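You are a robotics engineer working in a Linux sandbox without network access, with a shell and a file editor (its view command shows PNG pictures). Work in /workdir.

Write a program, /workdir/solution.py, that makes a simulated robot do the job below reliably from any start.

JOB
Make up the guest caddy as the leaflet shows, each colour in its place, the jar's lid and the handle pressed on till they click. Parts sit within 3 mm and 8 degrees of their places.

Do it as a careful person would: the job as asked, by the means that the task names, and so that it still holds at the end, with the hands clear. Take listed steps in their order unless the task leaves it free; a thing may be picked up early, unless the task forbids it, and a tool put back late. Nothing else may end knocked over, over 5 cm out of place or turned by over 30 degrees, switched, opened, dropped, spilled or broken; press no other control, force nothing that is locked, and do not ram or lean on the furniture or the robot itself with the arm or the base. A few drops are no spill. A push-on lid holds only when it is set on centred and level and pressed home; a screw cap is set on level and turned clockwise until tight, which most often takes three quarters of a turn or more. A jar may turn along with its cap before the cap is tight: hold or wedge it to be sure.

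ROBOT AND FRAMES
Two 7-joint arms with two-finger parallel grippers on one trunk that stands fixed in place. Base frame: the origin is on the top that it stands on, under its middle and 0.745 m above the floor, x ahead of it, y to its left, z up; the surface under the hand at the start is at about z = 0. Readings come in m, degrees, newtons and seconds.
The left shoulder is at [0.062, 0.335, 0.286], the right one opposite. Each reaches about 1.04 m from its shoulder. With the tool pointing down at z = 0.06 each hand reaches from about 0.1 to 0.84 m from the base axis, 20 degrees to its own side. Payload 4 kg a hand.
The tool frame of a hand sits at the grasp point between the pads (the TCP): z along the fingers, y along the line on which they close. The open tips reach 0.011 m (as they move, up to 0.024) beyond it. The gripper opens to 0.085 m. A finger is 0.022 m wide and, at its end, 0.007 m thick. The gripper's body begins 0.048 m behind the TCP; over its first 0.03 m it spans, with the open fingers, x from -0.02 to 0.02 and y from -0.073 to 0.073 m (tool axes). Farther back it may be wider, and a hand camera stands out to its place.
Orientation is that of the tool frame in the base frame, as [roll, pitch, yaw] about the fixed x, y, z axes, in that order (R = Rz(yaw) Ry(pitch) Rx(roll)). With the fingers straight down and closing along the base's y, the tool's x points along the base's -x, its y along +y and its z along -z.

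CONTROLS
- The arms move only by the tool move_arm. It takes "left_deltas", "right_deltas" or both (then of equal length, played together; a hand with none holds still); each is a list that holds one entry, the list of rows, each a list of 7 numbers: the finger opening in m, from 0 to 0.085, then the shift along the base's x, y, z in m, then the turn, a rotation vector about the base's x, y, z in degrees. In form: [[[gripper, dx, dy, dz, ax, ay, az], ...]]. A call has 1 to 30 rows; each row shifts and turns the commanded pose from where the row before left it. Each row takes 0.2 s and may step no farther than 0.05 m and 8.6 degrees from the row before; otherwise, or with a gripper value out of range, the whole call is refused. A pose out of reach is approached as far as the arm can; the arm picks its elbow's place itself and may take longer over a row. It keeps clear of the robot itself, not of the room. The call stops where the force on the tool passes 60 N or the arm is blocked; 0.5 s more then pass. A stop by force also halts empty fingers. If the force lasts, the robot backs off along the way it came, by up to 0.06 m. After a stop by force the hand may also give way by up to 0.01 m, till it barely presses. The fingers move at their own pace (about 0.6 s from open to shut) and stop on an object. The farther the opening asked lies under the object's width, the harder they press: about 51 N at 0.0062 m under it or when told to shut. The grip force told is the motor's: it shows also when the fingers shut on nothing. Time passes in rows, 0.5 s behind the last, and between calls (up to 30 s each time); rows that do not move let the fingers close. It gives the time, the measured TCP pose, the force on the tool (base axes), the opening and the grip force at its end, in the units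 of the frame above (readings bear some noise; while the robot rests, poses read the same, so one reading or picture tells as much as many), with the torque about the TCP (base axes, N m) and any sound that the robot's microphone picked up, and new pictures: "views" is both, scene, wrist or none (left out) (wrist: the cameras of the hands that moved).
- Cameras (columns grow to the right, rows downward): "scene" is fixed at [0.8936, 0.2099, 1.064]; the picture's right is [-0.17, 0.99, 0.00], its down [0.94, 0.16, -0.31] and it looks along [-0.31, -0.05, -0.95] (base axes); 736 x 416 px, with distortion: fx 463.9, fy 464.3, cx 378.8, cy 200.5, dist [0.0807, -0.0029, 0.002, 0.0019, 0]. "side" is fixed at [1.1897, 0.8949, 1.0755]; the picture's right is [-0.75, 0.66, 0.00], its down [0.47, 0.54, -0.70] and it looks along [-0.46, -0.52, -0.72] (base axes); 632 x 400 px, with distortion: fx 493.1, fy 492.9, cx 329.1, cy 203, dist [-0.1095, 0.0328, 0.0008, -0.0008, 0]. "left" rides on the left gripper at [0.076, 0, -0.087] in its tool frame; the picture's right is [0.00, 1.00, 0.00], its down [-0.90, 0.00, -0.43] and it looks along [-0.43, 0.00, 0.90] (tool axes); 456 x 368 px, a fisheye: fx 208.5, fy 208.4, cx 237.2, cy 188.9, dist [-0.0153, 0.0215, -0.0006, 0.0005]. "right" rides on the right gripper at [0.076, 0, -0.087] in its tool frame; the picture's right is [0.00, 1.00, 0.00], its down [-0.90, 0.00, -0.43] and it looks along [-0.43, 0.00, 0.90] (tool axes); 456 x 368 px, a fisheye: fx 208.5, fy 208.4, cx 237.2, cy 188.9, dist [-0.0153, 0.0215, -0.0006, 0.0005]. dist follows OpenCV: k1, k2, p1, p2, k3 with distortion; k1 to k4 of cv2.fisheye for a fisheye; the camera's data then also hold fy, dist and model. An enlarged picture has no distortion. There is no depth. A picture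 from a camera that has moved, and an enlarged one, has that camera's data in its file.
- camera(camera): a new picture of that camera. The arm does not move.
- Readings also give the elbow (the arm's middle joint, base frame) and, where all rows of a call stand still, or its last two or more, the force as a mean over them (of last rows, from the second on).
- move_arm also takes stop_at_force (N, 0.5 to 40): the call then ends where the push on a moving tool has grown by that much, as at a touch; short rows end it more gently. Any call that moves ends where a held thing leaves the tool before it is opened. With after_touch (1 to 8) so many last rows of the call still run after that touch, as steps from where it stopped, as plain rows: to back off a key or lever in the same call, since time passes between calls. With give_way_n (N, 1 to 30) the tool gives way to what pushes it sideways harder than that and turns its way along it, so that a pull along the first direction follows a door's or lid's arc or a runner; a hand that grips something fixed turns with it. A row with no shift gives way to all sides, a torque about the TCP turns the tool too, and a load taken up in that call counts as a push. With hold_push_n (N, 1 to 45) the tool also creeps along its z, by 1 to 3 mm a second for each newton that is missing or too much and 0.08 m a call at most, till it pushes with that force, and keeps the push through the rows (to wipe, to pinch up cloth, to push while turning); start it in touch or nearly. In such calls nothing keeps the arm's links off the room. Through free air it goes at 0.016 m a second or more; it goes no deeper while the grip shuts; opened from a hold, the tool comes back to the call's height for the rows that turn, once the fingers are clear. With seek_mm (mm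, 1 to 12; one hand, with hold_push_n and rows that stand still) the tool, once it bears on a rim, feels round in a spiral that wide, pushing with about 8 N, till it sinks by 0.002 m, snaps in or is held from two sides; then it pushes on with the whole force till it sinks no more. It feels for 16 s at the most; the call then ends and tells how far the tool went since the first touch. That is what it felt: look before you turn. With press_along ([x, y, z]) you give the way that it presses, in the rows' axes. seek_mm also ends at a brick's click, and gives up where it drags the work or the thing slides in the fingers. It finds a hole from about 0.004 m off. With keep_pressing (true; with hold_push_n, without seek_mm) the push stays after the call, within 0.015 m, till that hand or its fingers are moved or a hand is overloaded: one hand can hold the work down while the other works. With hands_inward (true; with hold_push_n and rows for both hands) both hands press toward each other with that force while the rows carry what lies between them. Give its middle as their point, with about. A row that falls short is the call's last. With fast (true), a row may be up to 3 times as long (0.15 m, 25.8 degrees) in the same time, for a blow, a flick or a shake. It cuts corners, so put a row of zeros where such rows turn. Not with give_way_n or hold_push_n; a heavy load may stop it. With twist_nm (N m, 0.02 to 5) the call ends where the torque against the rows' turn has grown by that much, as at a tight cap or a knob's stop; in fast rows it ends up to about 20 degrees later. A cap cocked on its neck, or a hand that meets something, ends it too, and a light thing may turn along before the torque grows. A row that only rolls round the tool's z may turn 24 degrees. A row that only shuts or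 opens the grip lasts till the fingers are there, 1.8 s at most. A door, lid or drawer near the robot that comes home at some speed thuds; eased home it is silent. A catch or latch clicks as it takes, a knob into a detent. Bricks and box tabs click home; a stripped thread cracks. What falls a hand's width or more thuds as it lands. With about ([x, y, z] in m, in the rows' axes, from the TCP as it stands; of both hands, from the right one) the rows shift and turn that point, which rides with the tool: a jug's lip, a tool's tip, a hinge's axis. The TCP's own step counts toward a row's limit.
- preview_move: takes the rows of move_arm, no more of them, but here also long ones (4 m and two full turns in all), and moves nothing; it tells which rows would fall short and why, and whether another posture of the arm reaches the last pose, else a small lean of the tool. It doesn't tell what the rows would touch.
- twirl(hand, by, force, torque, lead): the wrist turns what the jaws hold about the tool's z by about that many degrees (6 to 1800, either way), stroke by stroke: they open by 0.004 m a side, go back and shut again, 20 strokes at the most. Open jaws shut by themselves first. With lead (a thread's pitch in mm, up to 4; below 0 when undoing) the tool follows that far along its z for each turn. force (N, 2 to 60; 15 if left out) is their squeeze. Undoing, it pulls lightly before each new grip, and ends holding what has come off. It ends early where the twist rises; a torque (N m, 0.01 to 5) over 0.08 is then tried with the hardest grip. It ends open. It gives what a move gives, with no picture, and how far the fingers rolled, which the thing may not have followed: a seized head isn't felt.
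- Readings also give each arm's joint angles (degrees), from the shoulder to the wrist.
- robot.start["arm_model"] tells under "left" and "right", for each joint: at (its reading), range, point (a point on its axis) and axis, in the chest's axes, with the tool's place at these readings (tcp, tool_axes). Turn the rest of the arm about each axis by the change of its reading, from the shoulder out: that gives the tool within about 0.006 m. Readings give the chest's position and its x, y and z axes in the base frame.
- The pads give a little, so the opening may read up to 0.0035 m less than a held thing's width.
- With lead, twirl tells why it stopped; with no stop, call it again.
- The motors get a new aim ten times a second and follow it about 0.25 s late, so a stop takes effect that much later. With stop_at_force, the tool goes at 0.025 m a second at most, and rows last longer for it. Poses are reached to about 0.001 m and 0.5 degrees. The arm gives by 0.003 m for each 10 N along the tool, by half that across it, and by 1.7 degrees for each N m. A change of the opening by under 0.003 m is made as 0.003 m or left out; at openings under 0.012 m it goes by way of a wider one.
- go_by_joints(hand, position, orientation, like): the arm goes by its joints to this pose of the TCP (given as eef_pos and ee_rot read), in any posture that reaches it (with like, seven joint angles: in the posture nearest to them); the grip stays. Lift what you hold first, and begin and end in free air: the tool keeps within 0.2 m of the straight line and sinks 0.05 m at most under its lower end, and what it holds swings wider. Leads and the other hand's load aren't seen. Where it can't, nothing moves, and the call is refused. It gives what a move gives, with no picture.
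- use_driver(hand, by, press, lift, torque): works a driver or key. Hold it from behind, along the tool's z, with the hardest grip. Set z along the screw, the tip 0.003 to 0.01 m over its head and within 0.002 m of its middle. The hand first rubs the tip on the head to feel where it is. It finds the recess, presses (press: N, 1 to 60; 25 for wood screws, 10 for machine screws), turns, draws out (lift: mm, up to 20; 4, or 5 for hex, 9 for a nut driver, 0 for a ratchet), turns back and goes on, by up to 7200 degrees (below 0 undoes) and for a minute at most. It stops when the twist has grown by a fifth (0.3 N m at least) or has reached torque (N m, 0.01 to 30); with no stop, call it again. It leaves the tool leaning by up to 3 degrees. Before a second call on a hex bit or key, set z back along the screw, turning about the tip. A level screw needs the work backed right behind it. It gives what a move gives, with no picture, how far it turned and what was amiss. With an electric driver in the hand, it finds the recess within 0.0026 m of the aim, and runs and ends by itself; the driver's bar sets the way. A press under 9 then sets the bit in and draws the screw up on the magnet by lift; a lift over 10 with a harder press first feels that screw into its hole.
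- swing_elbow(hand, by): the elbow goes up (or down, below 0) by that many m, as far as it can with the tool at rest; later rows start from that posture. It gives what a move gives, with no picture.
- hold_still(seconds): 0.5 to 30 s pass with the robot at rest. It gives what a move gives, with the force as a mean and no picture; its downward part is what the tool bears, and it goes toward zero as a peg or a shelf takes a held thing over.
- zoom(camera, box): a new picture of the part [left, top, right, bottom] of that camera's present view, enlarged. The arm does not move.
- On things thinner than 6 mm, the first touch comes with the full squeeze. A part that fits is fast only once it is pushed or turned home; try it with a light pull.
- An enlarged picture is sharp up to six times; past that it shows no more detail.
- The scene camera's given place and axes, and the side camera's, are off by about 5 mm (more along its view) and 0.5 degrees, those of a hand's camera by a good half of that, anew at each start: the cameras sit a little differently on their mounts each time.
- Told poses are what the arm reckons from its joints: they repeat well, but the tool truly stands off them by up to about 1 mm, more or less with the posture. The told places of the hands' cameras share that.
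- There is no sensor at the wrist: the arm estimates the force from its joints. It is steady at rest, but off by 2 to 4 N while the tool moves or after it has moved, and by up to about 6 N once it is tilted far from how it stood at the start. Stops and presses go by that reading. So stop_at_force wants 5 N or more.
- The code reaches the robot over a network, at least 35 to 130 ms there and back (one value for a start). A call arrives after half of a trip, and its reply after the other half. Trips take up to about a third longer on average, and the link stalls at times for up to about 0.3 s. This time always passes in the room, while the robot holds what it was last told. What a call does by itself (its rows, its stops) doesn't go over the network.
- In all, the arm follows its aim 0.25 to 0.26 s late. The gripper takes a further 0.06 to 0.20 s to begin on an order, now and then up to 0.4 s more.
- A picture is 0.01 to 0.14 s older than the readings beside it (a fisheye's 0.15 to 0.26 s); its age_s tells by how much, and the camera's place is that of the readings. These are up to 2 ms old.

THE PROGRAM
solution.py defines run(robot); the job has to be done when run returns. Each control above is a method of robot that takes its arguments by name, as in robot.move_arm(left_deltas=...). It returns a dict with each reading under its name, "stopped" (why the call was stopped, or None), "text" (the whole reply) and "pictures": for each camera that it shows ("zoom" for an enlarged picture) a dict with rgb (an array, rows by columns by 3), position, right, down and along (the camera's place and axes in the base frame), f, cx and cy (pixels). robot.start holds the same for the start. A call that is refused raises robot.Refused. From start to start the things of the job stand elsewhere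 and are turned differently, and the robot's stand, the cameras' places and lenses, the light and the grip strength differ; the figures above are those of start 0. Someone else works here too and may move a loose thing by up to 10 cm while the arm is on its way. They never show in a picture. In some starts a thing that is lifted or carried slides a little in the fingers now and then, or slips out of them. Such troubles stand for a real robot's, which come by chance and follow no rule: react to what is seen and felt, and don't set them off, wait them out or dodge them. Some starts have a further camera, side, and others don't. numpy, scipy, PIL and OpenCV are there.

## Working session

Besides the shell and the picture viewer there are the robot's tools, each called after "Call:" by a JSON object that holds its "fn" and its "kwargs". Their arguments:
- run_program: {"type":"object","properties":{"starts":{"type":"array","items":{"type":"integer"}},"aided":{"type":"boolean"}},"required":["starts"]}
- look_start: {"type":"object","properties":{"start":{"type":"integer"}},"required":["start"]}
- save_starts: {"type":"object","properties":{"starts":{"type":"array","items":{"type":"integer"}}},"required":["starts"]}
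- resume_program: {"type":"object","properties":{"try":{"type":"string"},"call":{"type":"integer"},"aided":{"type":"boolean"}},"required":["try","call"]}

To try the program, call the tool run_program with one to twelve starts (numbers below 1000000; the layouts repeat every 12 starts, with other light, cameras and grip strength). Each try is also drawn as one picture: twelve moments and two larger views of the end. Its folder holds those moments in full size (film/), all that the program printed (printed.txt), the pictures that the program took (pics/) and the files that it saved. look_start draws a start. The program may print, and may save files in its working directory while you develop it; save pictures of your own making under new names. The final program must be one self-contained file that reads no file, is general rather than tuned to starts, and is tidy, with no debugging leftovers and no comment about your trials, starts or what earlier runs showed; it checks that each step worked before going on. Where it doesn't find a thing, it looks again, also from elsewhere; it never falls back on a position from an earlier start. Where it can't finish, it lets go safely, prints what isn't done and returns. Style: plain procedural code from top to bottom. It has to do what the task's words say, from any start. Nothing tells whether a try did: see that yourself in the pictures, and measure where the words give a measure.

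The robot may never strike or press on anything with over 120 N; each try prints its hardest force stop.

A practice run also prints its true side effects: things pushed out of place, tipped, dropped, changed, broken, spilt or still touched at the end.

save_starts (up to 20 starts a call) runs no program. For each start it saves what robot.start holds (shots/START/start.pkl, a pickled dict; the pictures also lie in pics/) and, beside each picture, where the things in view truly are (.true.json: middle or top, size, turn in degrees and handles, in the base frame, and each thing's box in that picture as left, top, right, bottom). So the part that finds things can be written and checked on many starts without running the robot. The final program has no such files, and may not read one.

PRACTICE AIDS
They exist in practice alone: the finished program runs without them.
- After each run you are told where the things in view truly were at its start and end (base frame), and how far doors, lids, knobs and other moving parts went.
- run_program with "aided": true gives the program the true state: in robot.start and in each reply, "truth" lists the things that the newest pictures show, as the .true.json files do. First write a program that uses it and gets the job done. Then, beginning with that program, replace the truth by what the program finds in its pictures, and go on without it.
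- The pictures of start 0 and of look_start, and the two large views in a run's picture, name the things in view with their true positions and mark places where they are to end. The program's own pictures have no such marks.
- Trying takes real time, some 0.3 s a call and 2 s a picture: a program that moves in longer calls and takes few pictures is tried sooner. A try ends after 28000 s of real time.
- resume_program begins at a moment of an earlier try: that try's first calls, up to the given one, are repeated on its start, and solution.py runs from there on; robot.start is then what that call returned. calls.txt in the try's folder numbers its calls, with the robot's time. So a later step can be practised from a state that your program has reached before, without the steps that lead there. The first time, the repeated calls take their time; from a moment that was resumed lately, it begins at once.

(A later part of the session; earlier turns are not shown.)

```bash
cd /workdir && cat src/45_look* && cat src/30_motion*
```

```text
# ---------------------------------------------------------------- keeping track of the parts

def look_closely(part, *doubts):
    """Measures a part with the working hand's camera. Returns whether it is about where it was thought."""
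    mark, pose = examine(part, part.pose, state.working, *doubts)
    part.pose, part.sure = (pose, True) if mark > SEEN else (part.pose, False)
    return part.sure


def look_at_offered(part):
    """Measures a part that the other hand holds out, between whose pads it may have swung. Returns whether it is seen."""
    shape, pivot = SHAPES[part.kind], tool_pose(part.hand)
    pivot[:3, 3] = carry(part.pose, (0, 0, sum(bounds(shape))[2] - 0.01))
    view = look_at(state.working, box_round(shape, part.pose, 0.018))
    mark, pose = best_of(judge(part, pivot @ turned(1, swing) @ inverse(pivot) @ part.pose, [view], doubt)
                         for swing in (0, -5, 5, -10, 10) for doubt in ((6, 6, 4, 3, 3, 15), (12, 12, 6, 3, 3, 4)))
    part.pose = pose if mark > SEEN else part.pose
    return mark > SEEN


def view_from_above(point, radius, turn, ahead):
    """Takes the working hand over a point and gives its camera's view of what lies round it."""
    hand = state.working
    state.opening[hand] = OPEN
    travel(hand, viewing_pose(hand, point, 0.12 + 0.7 * radius, turn, ahead))
    pause(hand)
    return look_at(hand, np.r_[point[:2], 0.04] + CORNERS * (radius, radius, 0.02))


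def look_after(part, *doubts):
    """Measures a part that the hand has just left. It looks across a divider, whose height and slope don't show edge on."""
    hand, point = state.working, middle_of(part)
    if "divider" not in part.kind or tilt_of(part.pose) > 30:
        return look_closely(part, *doubts)
    turns = (yaw_of(part.pose) - bearing(hand, point) + 90) % 180 - np.array([450, 270, 90])
    turn = min(turns[(turns > -325) & (turns < -35)], key=lambda turn: abs(turn - wrist_turn(hand, tool_pose(hand))))
    travel(hand, viewing_pose(hand, point, 0.11, turn, 0))
    pause(hand)
    shape, cover = SHAPES[part.kind], models_near(part.pose, part)
    view = look_at(hand, box_round(shape, part.pose, 0.016))
    sunk = raised(part.pose, ground_under(point) - lowest(shape, part.pose))
    fits = [fit(shape, pose, [view], doubt, pose @ frame(z=0.017), cover) for pose in (part.pose, sunk, raised(sunk, 0.016))
            for doubt in ((1.5, 1.5, 2, 1, 1, 1), (3, 4, 12, 7, 1.5, 2))]
    pose, support = max(fits, key=lambda found: found[1] - 10 * np.linalg.norm((found[0] - part.pose)[:3, 3]))
    part.pose, part.sure = (pose, True) if support > 0.7 else (part.pose, False)
    return part.sure


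def nearer_hand(point):
    return min(HANDS, key=lambda hand: np.linalg.norm(point - SHOULDER[hand]) - 0.15 * (hand == state.working))


def look_round(part, point):
    """Searches for the part near a point: from above, and unless it plainly stands there, from three sides.

    Returns a mark and the likeliest pose.
    """
    use(nearer_hand(point))
    hand, middle = state.working, carry(inverse(state.tray), point)[:2]
    turn = np.clip(wrist_turn(hand, tool_pose(hand)), -320, -40)
    view = view_from_above(point, 0.13, turn, 0.045)
    guesses = [pose for pose in (part.stand, goal_of(part)) if pose is not None]
    best = best_of(examine(part, pose, hand, (4, 4, 4, 3, 3, 20 if part.kind == "brush" else 4))
                   for pose in guesses if np.linalg.norm(pose[:2, 3] - point[:2]) < 0.05)
    if best[0] < SURE:
        best = best_of([best, search(part, [view], middle - 0.13, middle + 0.13)])
    if best[0] > SURE and tilt_of(best[1]) < 10:
        return best
    shape, findings = SHAPES[part.kind], []
    centre = frame(*bounds(shape)[0])
    point = point if best[0] < SEEN or np.linalg.norm((best[1] @ centre)[:2, 3] - point[:2]) < 0.04 else ((best[1] @ centre)[:3, 3] + point) / 2
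    turns = sorted((-60, -180, -300), reverse=turn > -180)
    views = [view_from_above(point, 0.06 + bounds(shape)[1].max(), turn, -0.015) for turn in turns]
    dump('round', part, views, point, best)
    for rough in mould(part, views, point) + ([best[1]] if best[0] > 0.4 else []):
        mark, pose = judge(part, rough, views, (7, 7, 9, 12, 12, 12))
        flips = [pose @ centre @ turned(axis, 180) @ inverse(centre) for axis in range(3) if mark > 0.45]
        findings += [judge(part, flip, views, (3, 3, 3, 4, 4, 4)) for flip in [pose] + flips]
    return best_of((mark + rightness(part, pose, views), pose) for mark, pose in findings)


def find_again(part):
    """Looks for a part that is not where it was: nearby first, then all over, from one camera after another."""
    mark, pose = (0.0, None) if part.pose is None else look_round(part, middle_of(part))
    if mark < 0.7:
        use(None)
        far_mark, far_pose = search(part, far_views(*TABLE), *TABLE)
        if far_mark > SURE and tilt_of(far_pose) < 10:
            mark, pose = far_mark, far_pose
        elif far_mark > 0.45:
            mark, pose = best_of([(mark, pose), look_round(part, carry(far_pose, bounds(SHAPES[part.kind])[0]))])
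    for x, y in ((x, y) for y in (0.36, 0.18, 0, -0.18, -0.36) for x in (-0.09, 0.08)):
        if mark < SEEN:
            mark, pose = look_round(part, carry(state.tray, (x, y, 0)))
    part.pose, part.sure = pose if mark > SEEN else None, True
    if mark > SEEN and "divider" in part.kind and tilt_of(pose) < 30:
        use(nearer_hand(middle_of(part)))
        look_after(part)
    note('find_again', part.name, mark, part.pose is not None and step_between(np.eye(4), inverse(state.tray) @ part.pose) / (MM, MM, MM, 1, 1, 1))


def notice_moves(without):
    """Follows up the loose parts that someone has moved. Returns whether there were any."""
    hand, moved = state.working, False
    cameras = [far_views(*TABLE), [look(hand)]]
    for part in state.parts:
        if part is without or part.done or part.pose is None or part.stand is not None:
            continue
        corners = box_round(SHAPES[part.kind], part.pose, -0.004)
        seeing = [views for views in cameras if np.any([in_sight(view, corners) for view in views], 0).mean() > 0.7]
        if not seeing or any(judge(part, part.pose, views, (4, 4, 2, 0, 0, 3))[0] > 0.7 for views in seeing):
            continue
        middle = carry(inverse(state.tray), middle_of(part))[:2]
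        mark, pose = best_of(search(part, views, middle - 0.12, middle + 0.12, [np.eye(4)]) for views in cameras)
        note('  doubted', part.name, mark, pose is not None and step_between(part.pose, pose) / (MM, MM, MM, 1, 1, 1))
        if mark > 0.72 and np.abs(box_round(SHAPES[part.kind], pose, 0).mean(0) - corners.mean(0)).max() > 0.005:
            part.pose, moved = pose, True
    return moved


def measure_in_hand(part):
    """Measures how the part sits between the pads, where it may have slid, rolled or swung. Returns by how many degrees."""
    hand, shape = part.hand, SHAPES[part.kind]
    tool = tool_pose(hand)
    pivot, cover, before = tool @ frame(z=tip_of(part.width) - 0.009), models_near(tool, part), tool @ part.in_hand
    view, roll, rolls = look_at(hand, box_round(shape, before, 0.012)), 1.8, (0,)
    if part.kind == "handle":
        pivot[:3, 3], roll, rolls = carry(before, (0, 0, BAR * MM)), 7, (0, -15, 15)
    pose, support = fit(shape, before, [view], (3, 2, 3, roll, 3, 1.5), pivot, cover)
    for turn in rolls:
        if support < (0.8 if turn else 0.88):
            slid = fit(shape, pivot @ turned(0, turn) @ inverse(pivot) @ before, [view], (3, 2, 20, roll, 6, 1.5), pivot, cover)
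            pose, support = slid if slid[1] > support + 0.08 else (pose, support)
    if support < 0.7:
        view = look_at(hand, pivot[:3, 3] + CORNERS * bounds(shape)[1].max() * 1.3)
        for turn in (0, -22, 22, -45, 45, -68, 68, -90, 90):
            swung, mark = fit(shape, pivot @ turned(1, turn) @ inverse(pivot) @ before, [view], (8, 2, 20, roll, 14, 2), pivot, cover)
            mark *= min(1, showing(shape, swung, view, cover) / showing(shape, before, view, cover)) ** 0.3
            pose, support = (swung, mark) if mark > max(support + 0.08, 0.74) else (pose, support)
    if support > SEEN:
        part.in_hand = inverse(tool) @ pose
    return np.linalg.norm(turn_between(before, tool @ part.in_hand))


def shift_mat(move):
    """Takes it that the mat has been dragged, and with it the tray and all that stands on either."""
    state.tray, state.drag = move @ state.tray, move @ state.drag
    for part in state.parts:
        part.pose = part.pose if part.pose is None or part.hand else move @ part.pose
        part.stand = part.stand if part.stand is None else move @ part.stand


def measure_hosts(part):
    """Measures the tray, and the part that takes this one, with the working hand's camera."""
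    hand, host, shape = state.working, part.host, SHAPES["tray"]
    load = [(SHAPES[part.kind], tool_pose(hand) @ part.in_hand)] if part.hand else []
    view = look_at(hand, box_round(shape, state.tray, 0.004))
    pose, support = fit(shape, state.tray, [view], (3.5, 3.5, 1.5, 0.3, 0.3, 0.7), cover=standing_models()[1:] + load)
    if support < SURE:
        jolted = fit(shape, pose, [view], (5, 5, 5, 2, 2, 1.5), cover=standing_models()[1:] + load)
        pose, support = jolted if jolted[1] > support + 0.08 else (pose, support)
    if support > SEEN:
        state.tray = pose
    else:
        pose, support, _ = see_tray(hand, load)
        note('mat?', support, step_between(state.tray, pose) / (MM, MM, MM, 1, 1, 1))
        if support > 0.45:
            shift_mat(frame(*pose[:2, 3], MAT_Z, yaw_of(pose)) @ inverse(state.tray))
    if host:
        shape, cover = SHAPES[host.kind], standing_models(host) + load
        view = look_at(hand, box_round(shape, host.pose, 0.004))
        fits = [fit(shape, guess, [view], (3.5, 3.5, 1.5, 0.3, 0.3, 1.5), cover=cover) for guess in (host.pose, goal_of(host))]
        pose, support = max(fits, key=lambda found: found[1])
        host.pose = pose if support > SEEN else host.pose


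def centring(part):
    """A small shift of the aim, by which a part that goes into a loose block nudges that toward its cell's middle."""
    if not part.host or part.kind == "lid":
        return np.eye(4)
    return frame(*np.clip((goal_of(part.host) - part.host.pose)[:2, 3], -0.8 * MM, 0.8 * MM))


def in_place(part, proud, aside=2.6):
    """Whether the part was seen at its place, standing at most so many mm too high and to the side."""
    if part.pose is None or part.hand or not part.sure:
        return False
    middle = frame(*bounds(SHAPES[part.kind])[0])
    misses = [step_between(goal_of(part) @ turn @ middle, part.pose @ middle) for turn in symmetries(part.kind)]
    return any(np.abs(miss[:2]).max() < aside * MM and -3 * MM < miss[2] < proud * MM
               and np.linalg.norm(miss[3:]) < (9 if part.kind in ROUND else 6) for miss in misses)


def off_centre(part):
    """How many mm a part that has play in what takes it lies from its aim, measured from straight above."""
    hand, point = state.working, middle_of(part)
    travel(hand, viewing_pose(hand, point, 0.15, np.clip(wrist_turn(hand, tool_pose(hand)), -320, -40), 0.065))
    pause(hand)
    look_closely(part, (4, 4, 1, 1, 1, 3))
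    measure_hosts(part)
    return np.linalg.norm((part.pose - centring(part) @ goal_of(part))[:2, 3]) / MM

# ---------------------------------------------------------------- moving

SLIDE = 0.016


def tool_pose(hand):
    pose = np.eye(4)
    pose[:3, :3] = Rotation.from_euler("xyz", state.now[hand + "_ee_rot"], degrees=True).as_matrix()
    pose[:3, 3] = state.now[hand + "_eef_pos"]
    return pose


def other_hand(hand):
    return HANDS[hand == "left"]


def width_of(hand):
    return float(np.clip(state.now[hand + "_width"], 0, OPEN))


def step_between(start, end):
    return np.r_[end[:3, 3] - start[:3, 3], turn_between(start, end)]


def stepped(pose, step):
    """The pose shifted by step[:3] and turned in its place by step[3:] (degrees), in base axes."""
    pose = pose.copy()
    pose[:3, :3] = Rotation.from_rotvec(step[3:], degrees=True).as_matrix() @ pose[:3, :3]
    pose[:3, 3] += step[:3]
    return pose


def send(hand, steps, **options):
    """One call of the arm, with the opening that the hand was last given. Returns why it stopped."""
    rows = [[float(state.opening[hand]), *map(float, step)] for step in steps]
    ask("move_arm", **{hand + "_deltas": [rows]}, views="none", **options)
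    return state.now["stopped"]


def wrist_of(pose):
    return carry(pose, (0, 0, -HAND_LENGTH))


def high_elbow(hand, pose):
    """The highest place that the elbow can have with the tool at that pose."""
    axis = wrist_of(pose) - SHOULDER[hand]
    length = np.linalg.norm(axis)
    axis, along = axis / length, (UPPER_ARM ** 2 - FOREARM ** 2 + length ** 2) / (2 * length)
    up = UP - axis[2] * axis
    return SHOULDER[hand] + along * axis + np.sqrt(max(UPPER_ARM ** 2 - along ** 2, 0)) * up / np.linalg.norm(up)


def lift_elbow(hand):
    """Swings the elbow back up when it has sagged to the side, where the arm could brush the leaflet."""
    elbow, axis = state.now[hand + "_elbow"] - SHOULDER[hand], wrist_of(tool_pose(hand)) - SHOULDER[hand]
    axis /= np.linalg.norm(axis)
    out = elbow - (elbow @ axis) * axis
    sag = np.linalg.norm(out) * np.hypot(*axis[:2]) - out[2]
    if sag > 0.012:
        ask("swing_elbow", hand=hand, by=float(min(sag, 0.3)))


def spaced(poses):
    """The steps from pose to pose, cut to what the arm takes in one row."""
    steps = []
    for step in map(step_between, poses, poses[1:]):
        count = int(max(np.linalg.norm(step[:3]) / 0.035, np.linalg.norm(step[3:]) / 7)) + 1
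        steps += [step / count] * count
    return steps


def follow(hand, poses):
    """Moves the tool through free air, straight from pose to pose. Returns why it stopped, if it did."""
    path = list(accumulate(spaced([tool_pose(hand), *poses]), stepped, initial=tool_pose(hand)))
    for leg in np.array_split(path[1:], len(path) // 18 + 1):
        if send(hand, spaced([tool_pose(hand), *leg])):
            return state.now["stopped"]
        lift_elbow(hand)
    return None


def settle(hand, goal, within=0.25):
    """Brings the tool exactly to a pose in free air, to within so many mm. Returns whether it came close.

    The arm skips steps under a millimetre or half a degree, so it goes out and comes back.
    """
    detour = np.array([3 * MM, 3 * MM, 5 * MM, 1.5, 1.5, 1.5])
    for _ in range(5):
        miss = step_between(tool_pose(hand), goal)
        if np.abs(miss[:3] * (1, 1, 0.5)).max() < within * MM and np.abs(miss[3:]).max() < within / 2:
            break
        path = [tool_pose(hand), stepped(goal, detour), raised(goal, detour[2]), raised(goal, detour[2] / 2), goal, goal]
        if send(hand, spaced(path)):
            break
    return at_pose(hand, goal, 2.5)


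def creep(hand, shift, force):
    """Goes by that shift, slowly at both ends, or till it meets that force. Returns why it stopped, if it did."""
    depth = np.linalg.norm(shift)
    shares = np.ones(int(np.clip(depth / (2.2 * MM), 1, 26)))
    shares[8:-4] += max(0, depth / (2.2 * MM) - len(shares)) / max(1, len(shares) - 12)
    return send(hand, np.outer(shares / shares.sum(), np.r_[shift, 0, 0, 0]), stop_at_force=force)


def draw(hand, shift):
    """Goes by that shift at an easy pace, as out of a hole."""
    count = int(np.linalg.norm(shift) / 0.008) + 1
    return send(hand, np.tile(np.r_[shift, 0, 0, 0] / count, (count, 1)))


def pause(hand):
    send(hand, np.zeros((2, 6)))


def set_opening(hand, opening):
    state.opening[hand] = float(np.clip(opening, 0, OPEN))
    pause(hand)


def bearing(hand, point):
    return np.degrees(np.arctan2(*(point[:2] - SHOULDER[hand][:2])[::-1]))


def wrist_turn(hand, pose):
    """The tool's heading from the arm's line, from -360 to 0; the wrist's stop lies at both ends."""
    return (yaw_of(pose) - bearing(hand, wrist_of(pose))) % 360 - 360


def stretch(hand, pose):
    return np.linalg.norm(wrist_of(pose) - SHOULDER[hand])


def reaches(hand, pose):
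    """Whether the arm gets there with its elbow up, clear of the robot, and its wrist's joints clear of their stops."""
    if not 0.3 < stretch(hand, pose) < ARM_REACH or stretch(other_hand(hand), pose) < 0.25:
        return False
    elbow = high_elbow(hand, pose)
    x, y, z = (wrist_of(pose) - elbow) @ pose[:3, :3] / FOREARM
    return np.hypot(*elbow[:2]) > 0.16 and -0.38 < z < 0.97 and abs(np.arctan2(y, x)) < 160 * DEG


def leaflet_gap(hand, pose):
    """How near the middle line of the arm comes to the leaflet."""
    joints = carry(inverse(table_frame()), [SHOULDER[hand], high_elbow(hand, pose), wrist_of(pose)])
    return LEAFLET.query(np.linspace(joints[:2], joints[1:], 15))[0].min()


def top_points(shape, pose, spacing=3 * MM):
    """Points all over the upward faces of a model."""
    found = []
    for piece in filter(extent, shape):
        middle, half = extent(piece)
        k = np.abs(pose[2, :3]).argmax()
        spans = [np.linspace(-h, h, int(2 * h / spacing) + 2) for h in half]
        spans[k] = half[k] * np.sign(pose[2, k])
        points = np.stack(np.meshgrid(*spans), -1).reshape(-1, 3)
        if piece[0] in ("rod", "drum") and piece[4] == k:
            flat = np.arange(3) != k
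            points[:, flat] *= piece[2] / np.maximum(np.linalg.norm(points[:, flat], axis=1), piece[2])[:, None]
        found.append(middle + points)
    return carry(pose, np.vstack(found))


def frame_points(shape):
    """Points along the edges of the boxes round a model's pieces."""
    boxes = [("box", *extent(piece)) for piece in shape if extent(piece)]
    return outline(boxes, None, 0.012)[0]


def standing_models(without=None):
    """Model and pose of the tray and of every part that has been found and is not in a hand."""
    parts = [p for p in state.parts if p.pose is not None and p is not without and not p.hand]
    return [(SHAPES["tray"], state.tray)] + [(SHAPES[p.kind], p.pose) for p in parts]


def load_of(hand):
    return next((part for part in state.parts if part.hand == hand), None)


def obstacles(without=None, later=False):
    """Points on top of all that the working hand has to keep clear of: now also the other hand with a load, but not later."""
    models = standing_models(without) + [(STANDS["tray"], state.tray)]
    models += [(STANDS[part.kind], part.stand) for part in state.parts if part.stand is not None]
    for part in state.parts:
        if part.hand not in (None, state.working) and not later:
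            models.append((gripper_shape(part.width), part.pose @ inverse(part.in_hand)))
            models += [(SHAPES[part.kind], part.pose)] * (part is not without)
    leaflet = [carry(table_frame(), LEAFLET.data - (back, 0, 0)) for back in (0, 0.05, 0.1)]
    return np.vstack([top_points(*model) for model in models] + leaflet)


def route(hand, goal, grounds):
    """Poses from here to the goal, high enough for the hand and its load, which may slide, to clear the ground."""
    start, load = tool_pose(hand), load_of(hand)
    body = frame_points(gripper_shape(state.opening[hand]))
    if load:
        carried = carry(load.in_hand, frame_points(SHAPES[load.kind]))
        body = np.vstack([body, carried, carried - SLIDE * start[2, :3]])
    roll = state.now[hand + "_joint angles"][6]
    turn, told_turn = wrist_turn(hand, start), -180 - roll if hand == "left" else roll - 180
    turn += 360 * round((told_turn - turn) / 360)
    spin = bearing(hand, wrist_of(goal)) + wrist_turn(hand, goal) - bearing(hand, wrist_of(start)) - turn
    rest = step_between(stepped(start, np.r_[0, 0, 0, 0, 0, spin]), goal)
    count = int(max(np.linalg.norm(rest[:2]) / 0.025, abs(spin) / 6, np.linalg.norm(rest[3:]) / 4)) + 2
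    poses = [stepped(stepped(stepped(start, np.r_[0, 0, 0, 0, 0, spin]), rest * share),
                     np.r_[0, 0, 0, 0, 0, spin * (share - 1)]) for share in np.linspace(0, 1, count)]
    heights = []
    for pose in poses:
        points = carry(pose, body)
        cells = np.clip((points[:, :2] / 0.005 + 250).astype(int), 0, 499)
        heights.append(pose[2, 3] + (grounds[cells[:, 0], cells[:, 1]] - points[:, 2]).max() + 0.015)
    heights[0], heights[-1] = max(heights[0], start[2, 3]), max(heights[-1], goal[2, 3])
    heights = np.minimum(np.maximum.accumulate(heights), np.maximum.accumulate(heights[::-1])[::-1])
    return [raised(pose, height - pose[2, 3]) for pose, height in zip(poses, heights)] + [goal]


def ground_map():
    """Heights of all that stands on the table, in cells of 5 mm, spread by a safe margin."""
    grounds = np.full((500, 500), state.least_height, np.float32)
    points = obstacles()
    cells = np.clip((points[:, :2] / 0.005 + 250).astype(int), 0, 499)
    np.maximum.at(grounds, tuple(cells.T), points[:, 2])
    return cv2.dilate(grounds, cv2.getStructuringElement(cv2.MORPH_ELLIPSE, (11, 11)))


def parking_pose(hand):
    side = np.sign(SHOULDER[hand][1])
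    return pointing_down(0.38, side * 0.6, 0.36, side * 40 - 90)


def unwind(hand):
    """Lifts the hand high and parks it by the arm's joints, so that the arm has its plain posture whatever it had."""
    start, park = tool_pose(hand), raised(parking_pose(hand), 0.08)
    plain = [-40, 15, 0, 65, 0, 100, -90 * float(np.sign(SHOULDER[hand][1]))]
    for share in (0, 0.5, 1):
        follow(hand, [frame(*(park - start)[:3, 3] * (share, share, 1)) @ start])
        with suppress(state.robot.Refused):
            return ask("go_by_joints", hand=hand, position=park[:3, 3].tolist(), like=plain,
                       orientation=Rotation.from_matrix(park[:3, :3]).as_euler("xyz", degrees=True).tolist())


def at_pose(hand, goal, within):
    """Whether the tool is at a pose, to within so many mm and degrees."""
    return np.abs(step_between(tool_pose(hand), goal) / (MM, MM, MM, 1, 1, 1)).max() < within


def travel(hand, goal):
    """Goes to the goal over all that is in the way, and higher after a stop. Ends early if the load is lost."""
    for extra in (0, 0.04, 0.08):
        stop = follow(hand, route(hand, goal, ground_map() + extra))
        note('   at', hand, np.abs(step_between(tool_pose(hand), goal) / (MM, MM, MM, 1, 1, 1)).max(), state.now[hand + "_joint angles"])
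        if not stop and not extra and not at_pose(hand, goal, 12):
            unwind(hand)
        elif not stop or "left the tool" in stop:
            return
    raise Stuck("the arm is blocked")


def use(hand):
    """Makes this the working hand and gets the other one out of its way, unless that holds a part out to it."""
    if state.working not in (None, hand) and not load_of(state.working):
        travel(state.working, parking_pose(state.working))
    state.working = hand


def viewing_pose(hand, point, height, turn, ahead=0.03):
    """A pose from which the hand's camera sees the point, with the wrist turned that far."""
    pose = pointing_down(*point[:2], height, bearing(hand, point) + turn)
    pose = pose @ frame(-ahead)
    away = pose[:2, 3] - SHOULDER[hand][:2]
    limit = np.sqrt((ARM_REACH - 0.003) ** 2 - (height + HAND_LENGTH - SHOULDER[hand][2]) ** 2)
    pose[:2, 3] = SHOULDER[hand][:2] + away * np.clip(np.linalg.norm(away), 0.3, limit) / np.linalg.norm(away)
    return pose


# ---------------------------------------------------------------- truing the cameras on the tray

def see_tray(camera, cover=()):
    """The tray's pose as a camera sees it, how well the model fits, and the view.

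    One edge of a wall is easily taken for the other, so the fit is also tried a wall's thickness aside.
    """
    shape = SHAPES["tray"]
    view = look_at(camera, box_round(shape, state.tray, 0.03))
    pose = fit(shape, state.tray, [view], (28, 28, 12, 1, 1, 5), cover=cover)[0]
    fits = [fit(shape, pose @ frame(x, y), [view], (5, 5, 5, 0.6, 0.6, 1), cover=cover)
            for x, y in product((0, -0.009, 0.009), repeat=2)]
    return (*max(fits, key=lambda found: found[1]), view)


def true_hand_camera(hand):
    """Finds how the camera sits on the hand, and the tray's place, from looks at four headings."""
    shape = SHAPES["tray"]
    marks = np.array([(x, y, 0.03) for x in (-0.07, 0, 0.07) for y in (-0.13, 0, 0.13)])
    fits = []
    for turn, along in ((-45, 0.05), (-135, -0.05), (-225, 0.05), (-315, -0.05)):
        travel(hand, viewing_pose(hand, carry(state.tray, (0, along, 0)), 0.21, turn))
        pause(hand)
        fits.append(see_tray(hand))
        if fits[-1][1] > SEEN:
            state.tray = frame(*fits[-1][0][:2, 3], MAT_Z, yaw_of(fits[-1][0]))
    views = [view for _, _, view in fits]
    for doubt in ((4, 4, 3, 0.6, 0.6, 0.8), (2, 2, 2, 0.5, 0.5, 0.5), (1, 1, 1, 0.3, 0.3, 0.3)):
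        least = max(SEEN, max(support for _, support, _ in fits) - 0.13)
        sights = [(view, project(view.lens, view.pose, carry(pose, marks))) for pose, support, view in fits if support > least]
        if len(sights) < 3:
            return False

        def misses(guess):
            points = carry(state.tray @ frame(guess[6], guess[7], 0, guess[8]), marks)
            pixels = [project(view.lens, view.told @ twist(guess[:6]), points) - seen for view, seen in sights]
            return np.r_[np.ravel(pixels), guess[:3] / (5 * MM), guess[3:6] / (0.5 * DEG)]

        guess = least_squares(misses, np.zeros(9), loss="soft_l1", f_scale=0.5).x
        state.mount[hand], state.tray = twist(guess[:6]), state.tray @ frame(guess[6], guess[7], 0, guess[8])
        for view in views:
            view.pose = view.told @ state.mount[hand]
        fits = [(*fit(shape, state.tray, [view], doubt), view) for view in views]
    for view in views:
        note_mat_colour(view)
    note('trued', hand, guess[:3] / MM, guess[3:6] / DEG, np.abs(misses(np.r_[guess[:6], 0, 0, 0])).max(), [round(f[1], 2) for f in fits])
    return np.abs(guess[3:6]).max() < 1.3 * DEG


def true_fixed_camera(camera):
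    seen, support, view = see_tray(camera)
    if support > SEEN:
        view.pose = state.tray @ inverse(seen) @ view.pose
        state.mount[camera] = inverse(view.told) @ view.pose
        note_mat_colour(view)
    return support > SEEN
```

```bash
cd /workdir && cat src/25_find*
```

```text
# ---------------------------------------------------------------- finding things

def spot_tray(view):
    """The tray's rough pose from a far view: a wooden oblong on the mat, the long divider before it."""
    cell = 0.005
    x, y = np.meshgrid(np.arange(0.1, 1.0, cell), np.arange(-0.7, 0.7, cell), indexing="ij")
    ground = np.stack([x, y, np.full_like(x, MAT_Z + 0.02)], -1)
    colour = np.log(pixels_at(view, view.soft, ground))
    wood = np.clip(2 * colour[..., 0] - colour[..., 1] - colour[..., 2], -0.1, 0.55)
    wood[~in_sight(view, ground.reshape(-1, 3)).reshape(x.shape)] = 0.2
    u, v = np.meshgrid(*[np.arange(-40, 41) * cell] * 2, indexing="ij")
    best = (-np.inf, None)
    for yaw in range(0, 360, 3):
        a, b = np.moveaxis(carry(frame(yaw=-yaw), np.stack([u, v, 0 * u], -1))[..., :2], -1, 0)
        inside = (np.abs(a) < 0.074) & (np.abs(b) < 0.131)
        border = (np.abs(a) < 0.105) & (np.abs(b) < 0.16) & ~inside
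        front, back = [(np.abs(a - s * 0.123) < 0.008) & (np.abs(b) < 0.12) for s in (1, -1)]
        pattern = inside / inside.sum() - border / border.sum() + 0.3 * (front / front.sum() - back / back.sum())
        score = cv2.filter2D(wood, -1, pattern.astype(np.float32))
        at = np.unravel_index(score.argmax(), score.shape)
        if score[at] > best[0]:
            best = (score[at], frame(x[at], y[at], MAT_Z, yaw))
    return best[1], best[0]


# Colours as logarithms against the mat's: red over green, blue over green, brightness.
PAINTS = {
    "pine": (0.22, -0.25, 0.42), "bamboo": (0.33, -0.41, 0.3), "brown": (0.34, -0.12, -0.25),
    "slate": (0.06, 0.1, -0.3), "white": (0.09, 0.05, 0.7), "lavender": (0.24, 0.32, 0.7),
    "green": (-0.38, -0.34, 0.03), "yellow": (0.22, -0.7, 0.3), "blue": (-0.29, 0.46, 0.08),
    "pink": (0.5, 0.21, 0.42), "teal": (-0.52, 0.03, -0.05), "red": (0.92, -0.07, -0.15),
    "orange": (0.48, -0.56, 0.3), "mint": (-0.08, -0.03, 0.55), "speckled": (0.09, 0.04, 0.33),
}
GREY = np.array([0.08, 0.05])

# The piece of a model that carries its colour, where that is not the first one.
PAINTED = {"brush": rod((0, 0, 84), 4.2, 58), "soap": block((0, 0, 11), (19, 30, 9)),
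           "bottle": rod((0, 0, 42), 12.5, 40)}

ROUND = ("bottle", "jar", "lid")

# Marks from which a fit counts as a sighting, and as beyond doubt.
SEEN, SURE = 0.6, 0.82

# The ways in which a part can rest; the first is upright.
ATTITUDES = {"box": [np.eye(4), turned(0, 90), turned(1, 90)],
             **dict.fromkeys(("bottle", "brush", "jar"), [np.eye(4), turned(0, 90)]),
             **dict.fromkeys(("long divider", "short divider", "handle"), [np.eye(4), turned(1, 90)]),
             **dict.fromkeys(("lid", "soap"), [np.eye(4)])}
TABLE = (-0.26, -0.5), (0.19, 0.5)


def tints(soft):
    level = 2 * np.log(soft)
    return np.stack([level[..., 0] - level[..., 1], level[..., 2] - level[..., 1], level.mean(-1)], -1)


def note_mat_colour(view):
    points = carry(state.tray, [(x, y, 0) for x in (-0.1, -0.088, 0.088, 0.1) for y in np.linspace(-0.11, 0.11, 12)])
    points = points[in_sight(view, points, [(SHAPES["tray"], state.tray)])]
    if len(points):
        state.mat_tints.setdefault(view.camera, []).extend(tints(pixels_at(view, view.soft, points[None]))[0])


def paint_match(soft, mat, colour):
    """How like that colour the picture's values are, from 0 to 1. Paint may look paler, most of all where it glares."""
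    paint, tint = np.array(PAINTS[colour]), tints(soft) - mat
    hue, chroma = paint[:2] - GREY, tint[..., :2] - GREY
    vivid = np.hypot(*hue)
    glare = np.clip((soft.max(-1) - 232) / 10, 0, 1)
    if vivid < 0.1 or colour == "mint":
        spread = (0.035, 0.045, 0.4) if colour == "mint" else (0.065, 0.065, 0.4)
        bleached = np.clip((soft.min(-1) - 232) / 20, 0, 1)[..., None]
        return np.exp(-0.5 * (((tint - paint + bleached * (mat + paint) * (1, 1, 0)) / spread) ** 2).sum(-1))
    share, across = chroma @ hue / vivid ** 2, chroma @ (-hue[1], hue[0]) / vivid
    pale = (share - 1) / (0.25 + 0.03 / vivid + 0.25 * glare * (share < 1))
    miss = pale ** 2 + (across / (0.05 + 0.08 * vivid + 0.06 * glare)) ** 2 + ((tint[..., 2] - paint[2]) / (0.4 + 0.2 * vivid)) ** 2
    return np.exp(-0.5 * miss) * np.clip(share / 0.15 - 0.8, 0, 1)


def likeness(view, points, colour):
    """How like that colour the view is at the points."""
    alike = paint_match(pixels_at(view, view.soft, points), np.median(state.mat_tints[view.camera], 0), colour)
    if colour == "speckled":
        nearby = [pixels_at(view, view.soft, points + step)[..., 1] for step in CORNERS * (1.5 * MM, 1.5 * MM, 0.5 * MM)]
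        alike *= np.minimum(np.std(nearby, 0) / 4, 1)
    return alike


def paint_of(part, pose=None):
    """The piece of a part's model that shows its colour, and that colour. An upright jar is known by what is in it."""
    if part.kind == "jar" and pose is not None and tilt_of(pose) < 30:
        return rod((0, 0, 55), 22, 2), "speckled"
    return PAINTED.get(part.kind, SHAPES[part.kind][0]), part.colour


def colour_match(part, pose, views, cover=()):
    piece, colour = paint_of(part, pose)
    middle, half = extent(piece)
    points = carry(pose, middle + np.random.default_rng(0).uniform(-0.7, 0.7, (150, 3)) * half)
    cover = [*cover, (SHAPES["brush"][2:], pose)] if part.kind == "brush" else cover
    found = np.concatenate([likeness(view, points[None], colour)[0][in_sight(view, points, cover)] for view in views])
    return found.mean() if len(found) > 20 else 0.0


def ground_under(point):
    x, y, _ = carry(inverse(state.tray), point)
    if abs(x) < 0.064 and abs(y) < 0.121:
        return MAT_Z + (FLOOR - 1) * MM
    return MAT_Z if -0.143 < x < 0.154 and abs(y) < 0.409 else 0.0


def table_frame():
    """The tray's frame as it was before any dragging of the mat."""
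    return inverse(state.drag) @ state.tray


def behind_leaflet(points):
    """Which points lie where the leaflet stands, whose drawings look like the parts."""
    x, y, _ = np.moveaxis(carry(inverse(table_frame()), points), -1, 0)
    return (x < -0.165) & (np.abs(y) < 0.3)


def lowest(shape, pose):
    """The height of a model's lowest point."""
    up, lows = np.abs(pose[2, :3]), []
    for piece in filter(extent, shape):
        middle, half = extent(piece)
        drops = up * half
        if piece[0] in ("rod", "drum"):
            drops = drops[piece[4]], np.linalg.norm(np.delete(drops, piece[4]))
        lows.append(carry(pose, middle)[2] - sum(drops))
    return min(lows)


def lying(kind, attitude):
    """The pose of a model that rests in that attitude on the plane z = 0, its middle over the origin."""
    shape = SHAPES[kind]
    return frame(*-carry(attitude, bounds(shape)[0])[:2], -lowest(shape, attitude)) @ attitude


def seen_from_above(colour, views, grid, heights, top):
    """Maps over the grid: how much of each column has that colour, and the edges at height top.

    An edge is a complex number: its strength, and twice the direction across it.
    """
    size = grid.shape[:2]
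    column, edges, seen = np.zeros(size), np.zeros(size, complex), np.full(size, 0.01)
    for view in views:
        layer = grid + (0, 0, top)
        coarse = layer[::4, ::4]
        sight = in_sight(view, coarse.reshape(-1, 3)).reshape(coarse.shape[:2]).astype(float)
        if sight.any():
            sight = cv2.resize(sight, size[::-1], interpolation=cv2.INTER_NEAREST)
            dx, dy = np.gradient(pixels_at(view, view.soft, layer), axis=(0, 1))
            slope = ((dx + 1j * dy) ** 2).sum(2)
            edges += sight * slope / (np.abs(slope) + 40)
            column += sight * np.mean([likeness(view, layer + (0, 0, z - top), colour) for z in heights], 0)
            seen += sight
    return [image.astype(np.float32) for image in (column / seen, edges.real / seen, edges.imag / seen)]


def spot(part, views, low, high, attitude, count):
    """The likeliest poses of a part in that attitude, scored by its colour and the outline of its top.

    low and high are the corners of the patch to search, in the tray's frame.
    """
    cell, shape = 0.002, SHAPES[part.kind]
    piece, colour = paint_of(part, attitude)
    rest = lying(part.kind, attitude)
    middle, half = carry(rest, extent(piece)[0]), np.abs(rest[:3, :3]) @ extent(piece)[1]
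    rest = frame(*-middle[:2]) @ rest
    round_top = piece[0] != "box" and abs(rest[2, piece[4]]) > 0.9
    rim, along = outline(shape, carry(inverse(rest), (0, 0, 9)), cell)
    rim, along = carry(rest, rim), along @ rest[:3, :3].T
    top = rim[np.abs(along[:, 2]) < 0.5, 2].max() if part.kind != "handle" else middle[2]
    keep = (np.abs(along[:, 2]) < 0.5) & (np.abs(rim[:, 2] - top) < 0.004)
    rim, along = rim[keep], along[keep]
    size = int((max(np.hypot(*half[:2]), np.hypot(*rim[:, :2].T).max()) + 0.01) / cell)
    x, y = np.meshgrid(*[np.arange(a - half.max(), b + half.max(), cell) for a, b in zip(low, high)], indexing="ij")
    grid = carry(state.tray, np.stack([x, y, 0 * x - MAT_Z], -1))
    ground = MAT_Z if np.allclose(attitude, np.eye(4)) else MAT_Z / 2
    column, *edges = seen_from_above(colour, views, grid, ground + middle[2] + half[2] * np.array([-0.7, 0, 0.8]), ground + top)
    offsets = np.stack(np.meshgrid(*[np.arange(-size, size + 1) * cell] * 2, 0, indexing="ij"), -1)[:, :, 0]
    yaws = [0] if round_top else np.arange(0, 360, 2.5 if size > 30 else 6)
    yaws = yaws if part.kind in ("bottle", "brush") else yaws[:(len(yaws) + 1) // 2]
    score, best_yaw = np.zeros(x.shape, np.float32), np.zeros(x.shape)
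    for yaw in yaws:
        local = np.abs(carry(frame(yaw=-yaw), offsets)[..., :2])
        outside = np.linalg.norm(local, axis=2) - half[0] if round_top else (local - half[:2]).max(2)
        inside, border = [cv2.filter2D(column, -1, np.float32(mask / mask.sum()))
                          for mask in (outside < 0, (outside > 0.001) & (outside < 0.008))]
        pattern = np.zeros(outside.shape, np.complex64)
        cells = np.rint(carry(frame(yaw=yaw), rim)[:, :2] / cell + size).astype(int)
        np.add.at(pattern, tuple(cells.T), -((along[:, 0] + 1j * along[:, 1]) * np.exp(1j * yaw * DEG)) ** 2 / len(rim))
        outline_match = cv2.filter2D(edges[0], -1, pattern.real) + cv2.filter2D(edges[1], -1, pattern.imag)
        now = np.sqrt(np.maximum(inside, 0)) * (outline_match + 0.5 * (inside - border))
        best_yaw[now > score], score = yaw, np.maximum(score, now)
    for other, pose in standing_models(part):
        local = carry(frame(*-bounds(other)[0]) @ inverse(pose), grid + (0, 0, MAT_Z + 0.01))
        score[(np.abs(local) < bounds(other)[1] + 0.004).all(2)] = 0
    score[behind_leaflet(grid)] = 0
    found = []
    while len(found) < count and score.max() > 0.05:
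        at = np.unravel_index(score.argmax(), score.shape)
        place = frame(x[at], y[at], ground_under(grid[at]) - MAT_Z, best_yaw[at])
        found.append((state.tray @ place @ rest, score[at]))
        score[np.hypot(x - x[at], y - y[at]) < max(0.02, 0.7 * half[:2].max())] = 0
    return found


def models_near(pose, without):
    return [model for model in standing_models(without) if np.linalg.norm(model[1][:2, 3] - pose[:2, 3]) < 0.2]


def bristle_match(part, pose, views):
    """How well the views show the coloured head and the white bristles where that pose has them."""
    head, bristles = SHAPES["brush"][1:3]
    spread, match = np.random.default_rng(0).uniform(-0.8, 0.8, (80, 3)), 0.0
    for view in views:
        for piece, other, own in ((head, bristles, 1), (bristles, head, -1)):
            points = carry(pose, piece[1] + spread * piece[2])
            points = points[in_sight(view, points, [([other], pose)])]
            if len(points) > 5:
                match += own * likeness(view, points[None], part.colour).mean()
                match -= own * likeness(view, points[None], "white").mean()
    return match


def print_match(part, pose, views):
    """How much more print the upper halves of a carton's narrow faces show than the lower halves."""
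    y, z = np.meshgrid(np.linspace(-0.014, 0.014, 30), np.linspace(0.004, 0.027, 40))
    cover, match = [(SHAPES[part.kind], pose), *models_near(pose, part)], 0.0
    for view, x in product(views, (-0.0275, 0.0275)):
        halves = [carry(pose, np.stack([np.full_like(y, x), y, 0.035 + s * z], -1)) for s in (1, -1)]
        seen = np.all([in_sight(view, half.reshape(-1, 3), cover).reshape(y.shape)[1:] for half in halves], 0)
        upper, lower = (np.abs(np.diff(pixels_at(view, view.soft, half), axis=0)).sum(2) for half in halves)
        match += np.mean((upper - lower) * seen)
    return match


def recess_match(pose, views, cover):
    """Above 0 if the views show the dish's recess where that pose has it, below 0 if they show a plain face there."""
    eyes = carry(frame(z=-0.044) @ inverse(pose), [view.pose[:3, 3] for view in views])
    facing = [view for view, eye in zip(views, eyes) if eye[2] > 0.2 * np.linalg.norm(eye) and showing(RECESS, pose, view, cover) > 20]
    return fit(RECESS, pose, facing, (1, 1, 1, 0, 0, 0), cover=cover)[1] - 0.3 if facing else 0.0


def rightness(part, pose, views):
    """A small bonus for a pose that has the part the right way up, where the outline can hardly tell."""
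    if part.kind == "carton":
        return 0.02 * pose[2, 2] + np.clip(0.03 * print_match(part, pose, views), -0.06, 0.06)
    return 0.02 * pose[2, 2]


def judge(part, pose, views, doubt):
    """Fits a part to the views from a rough pose. Returns a mark from 0 to 1 and the pose."""
    shape, cover, doubt = SHAPES[part.kind], models_near(pose, part), np.array(doubt, float)
    if part.kind in ROUND and tilt_of(pose) < 20:
        doubt[5] = 0
    pose, support = fit(shape, pose, views, doubt, cover=cover)
    if part.kind == "brush block":
        crosswise = fit(shape, pose @ frame(yaw=90), views, (2, 2, 2, 1, 1, 2), cover=cover)
        pose, support = crosswise if crosswise[1] > support else (pose, support)
    flipped = pose @ frame(z=0.044) @ turned(1, 180)
    if "block" in part.kind and pose[2, 2] < -0.3:
        pose = flipped
    if part.kind == "dish":
        pose = max((pose, flipped), key=lambda side: recess_match(side, views, cover))
    if part.kind == "brush":
        spin = max(range(0, 360, 20), key=lambda spin: bristle_match(part, pose @ frame(yaw=spin), views))
        if 30 < spin < 330:
            spun = fit(shape, pose @ frame(yaw=spin), views, (3, 3, 3, 1, 1, 25), pose @ frame(z=0.07), cover)
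            pose, support = spun if spun[1] > support - 0.06 else (pose, support)
    if behind_leaflet(carry(pose, bounds(shape)[0])):
        return 0.0, pose
    sunk = min(map(ground_under, box_round(shape, pose, 0))) - lowest(shape, pose)
    if sunk > 0.6 * MM or -2.5 * MM < sunk < -0.4 * MM and tilt_of(pose) > 80:
        pose, held_up = fit(shape, raised(pose, sunk), views, np.minimum(doubt, (3, 3, 0, 0, 0, 2)), cover=cover)
        support = max(held_up, support - 0.05 * abs(sunk) / MM)
    return support * min(1, colour_match(part, pose, views, cover) / 0.19), pose


def best_of(findings):
    return max(findings, key=lambda finding: finding[0], default=(0.0, None))


def examine(part, pose, camera, *doubts):
    """Measures a part in an enlarged picture, with the wider doubts if need be. Returns a mark and the pose."""
    view, best = look_at(camera, box_round(SHAPES[part.kind], pose, 0.014)), (0.0, pose)
    for doubt in doubts:
        if best[0] < SURE:
            found = judge(part, pose, [view], doubt)
            best = found if found[0] > best[0] + 0.08 else best
    return best


def search(part, views, low, high, attitudes=None):
    """Looks for a part in a patch, first upright, then tipped over. Returns a mark and the likeliest pose.

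    Each likely pose is tested in an enlarged picture from the camera of the last view.
    """
    best = (0.0, None)
    for attitude in attitudes or ATTITUDES.get(part.kind, ATTITUDES["box"]):
        for rough, score in spot(part, views, low, high, attitude, 4):
            mark, pose = judge(part, rough, views, (6, 6, 3, 0, 0, 6))
            if mark > 0.45:
                mark, pose = examine(part, pose, views[-1].camera, (4, 4, 4, 2, 2, 25 if part.kind == "brush" else 4))
                note('    search', part.name, score, mark, step_between(np.eye(4), inverse(state.tray) @ pose) / (MM, MM, MM, 1, 1, 1))
            best = best_of([best, (mark + min(score, 0.5) / 4 - 0.1, pose)])
            if best[0] > SURE:
                return best
    return best


def inside(shape, pose, points):
    """Which of the points lie within a model's solid pieces."""
    local, within = carry(inverse(pose), points), np.zeros(len(points), bool)
    for piece in filter(extent, shape):
        away = np.abs(local - extent(piece)[0]) / extent(piece)[1]
        slim = np.linalg.norm(np.delete(away, piece[4], 1), axis=1) < 1 if piece[0] in ("rod", "drum") else True
        within |= (away < 1).all(1) & slim
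    return within


def clues(view, colour):
    """Maps of a view: how like white and how like that colour it is, and for eight directions how far each pixel
    lies from an edge of that direction: from any, and from one that borders on the colour.
    """
    mat = np.median(state.mat_tints[view.camera], 0)
    alike = np.minimum([2 * paint_match(view.soft, mat, paint) for paint in (colour, "white")], 1)
    dx, dy = (cv2.Sobel(view.soft, cv2.CV_32F, *order) for order in ((1, 0), (0, 1)))
    edges = cv2.Canny(np.int16(dx), np.int16(dy), 15, 30, L2gradient=True) > 0
    direction = np.angle(-((dx + 1j * dy) ** 2).sum(2))
    return alike, np.array([[cv2.distanceTransform(np.uint8(~mask | (np.cos(direction - k * np.pi / 4) < 0.83)), cv2.DIST_L2, 3)
                             for k in range(8)] for mask in (edges, edges & (cv2.dilate(alike[0], np.ones((5, 5))) > 0.5))])


def outlines(shape, sides, count):
    """For each side from which a model is seen: so many points of its outline, and points a little farther along it."""
    table = []
    for eye in bounds(shape)[0] + 0.3 * sides:
        points, along = outline(shape, eye, 3 * MM)
        seen = np.flatnonzero(~hidden_by(shape, np.eye(4), eye, points))
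        some = seen[np.linspace(0, len(seen) - 1, count).astype(int)]
        table.append(np.vstack([points[some], points[some] + MM * along[some]]))
    return np.float32(table - bounds(shape)[0])


def mould(part, views, point):
    """Rough poses of a part that lies any way near a point.

    They are bred from random ones, for filling the space that has its colour and for lying on edges in every view.
    """
    shape, cell, chance = SHAPES[part.kind], 0.004, np.random.default_rng(0)
    middle, half = bounds(shape)
    low = np.r_[point[:2] - 0.08 - half.max(), -2 * cell]
    size = (np.array([2 * (point[0] - low[0])] * 2 + [0.18]) / cell).astype(int)
    cells = low + cell * (np.indices(size).reshape(3, -1).T + 0.5)
    cover = models_near(frame(*point), part)
    sights, maps = [in_sight(view, cells, cover) for view in views], [clues(view, part.colour) for view in views]
    blocked = np.any([inside(*model, cells) for model in cover if model[1] is not (part.host and part.host.pose)], 0)
    blocked |= cells[:, 2] < ground_under(point) - 0.006
    odds = 1.0 - blocked
    for view, sight in zip(views, sights):
        odds *= np.where(sight, np.minimum(likeness(view, cells.reshape(size[0], -1, 3), part.colour).ravel(), 0.5) + 0.04, 0.15)
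    sides = Rotation.random(400, 0).apply(UP)
    table, nearest_side = outlines(shape, sides, 48), cKDTree(sides)
    painted, white = extent(paint_of(part)[0]), np.arange(32) < 8 * (part.kind == "brush")
    spans = np.where(white[:, None, None], extent(shape[2]) if white.any() else 0, painted)
    probes = spans[:, 0] - middle + chance.uniform(-0.8, 0.8, (32, 3)) * spans[:, 1]

    def rate(places, turns, blur):
        turns, score = turns.as_matrix().transpose(0, 2, 1), 0
        for view, sight, (alike, distance) in zip(views, sights, maps):
            toward = view.pose[:3, 3] - places
            reach = np.linalg.norm(toward, axis=1, keepdims=True)
            rim = table[nearest_side.query(np.einsum("nij,nj->ni", turns, toward / reach))[1]]
            points = np.hstack([probes @ turns, rim @ turns]) + places[:, None]
            index = np.ravel_multi_index(((points[:, :80] - low) / cell).astype(int).T, size, "clip")
            pixels = project(view.lens, view.pose, points).T
            direction = np.rint(np.arctan2(*(pixels[::-1, 80:] - pixels[::-1, 32:80])) * 8 / np.pi).astype(int) % 8
            x, y = (np.clip(pixels[k, :80] + 0.5, 0, alike.shape[2 - k] - 1).astype(int) for k in (0, 1))
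            near = 1 / (1 + (distance[:, direction, y[32:], x[32:]] * reach.T / view.lens["f"] / blur) ** 2)
            marks = np.vstack([alike[1 * white[:, None], y[:32], x[:32]], 0.3 * near[0] + 0.7 * near[1]])
            score += (np.where(sight[index], marks, 0.25) - blocked[index]).mean(0)
        return score / len(views)

    count = 24000
    faces = Rotation.create_group("O")[chance.integers(0, 24, count)]
    faces[:count // 3] = Rotation.identity(count // 3)
    leans = Rotation.from_rotvec(chance.normal(0, 0.45, (count, 3)) * chance.uniform(0, 1, (count, 1)))
    turns = leans * Rotation.from_euler("z", chance.uniform(0, 360, count), degrees=True) * faces
    places = cells[chance.choice(len(cells), count, p=odds ** 2 / (odds ** 2).sum())] - turns.apply(painted[0] - middle)
    order = np.argsort(-np.concatenate([rate(places[k], turns[k], 0.006) for k in np.split(np.arange(count), 6)]))
    for stage in range(30):
        spread, kept = 0.93 ** stage, int(240 * 0.93 ** stage)
        jolt = chance.normal(0, spread, (kept, 24, 6)) * chance.uniform(0, 1, (kept, 24, 6)) ** 2
        jolt[:, 0] = 0
        jolt, order = jolt.reshape(-1, 6), np.repeat(order[:kept], 24)
        places = places[order] + 0.02 * jolt[:, :3]
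        turns = turns[order] * Rotation.from_rotvec(0.02 * jolt[:, 3:] / np.maximum(np.hypot(np.roll(half, 1), np.roll(half, 2)), 0.02))
        scores = rate(places, turns, 0.001 + 0.005 * spread)
        order = scores.reshape(kept, 24).argmax(1) + 24 * np.arange(kept)
        order = order[np.argsort(-scores[order])]
    poses = []
    for k in order:
        pose = twist(np.r_[places[k], turns[k].as_rotvec()]) @ frame(*-middle)
        corners = box_round(shape, pose, 0)
        if all(cKDTree(box_round(shape, other, 0)).query(corners)[0].max() > 0.01 for other in poses):
            poses.append(pose)
            note('   mould', scores[k])
    return poses[:5]


def far_views(low, high):
    """Enlarged pictures of a patch from the scene camera."""
    edges = np.linspace(low[1], high[1], int((high[1] - low[1]) / 0.4) + 2)
    return [look_at("scene", carry(state.tray, [(x, y, z) for x in (low[0], high[0]) for y in (a - 0.03, b + 0.03)
                                                for z in (0, 0.12)])) for a, b in zip(edges, edges[1:])]
```

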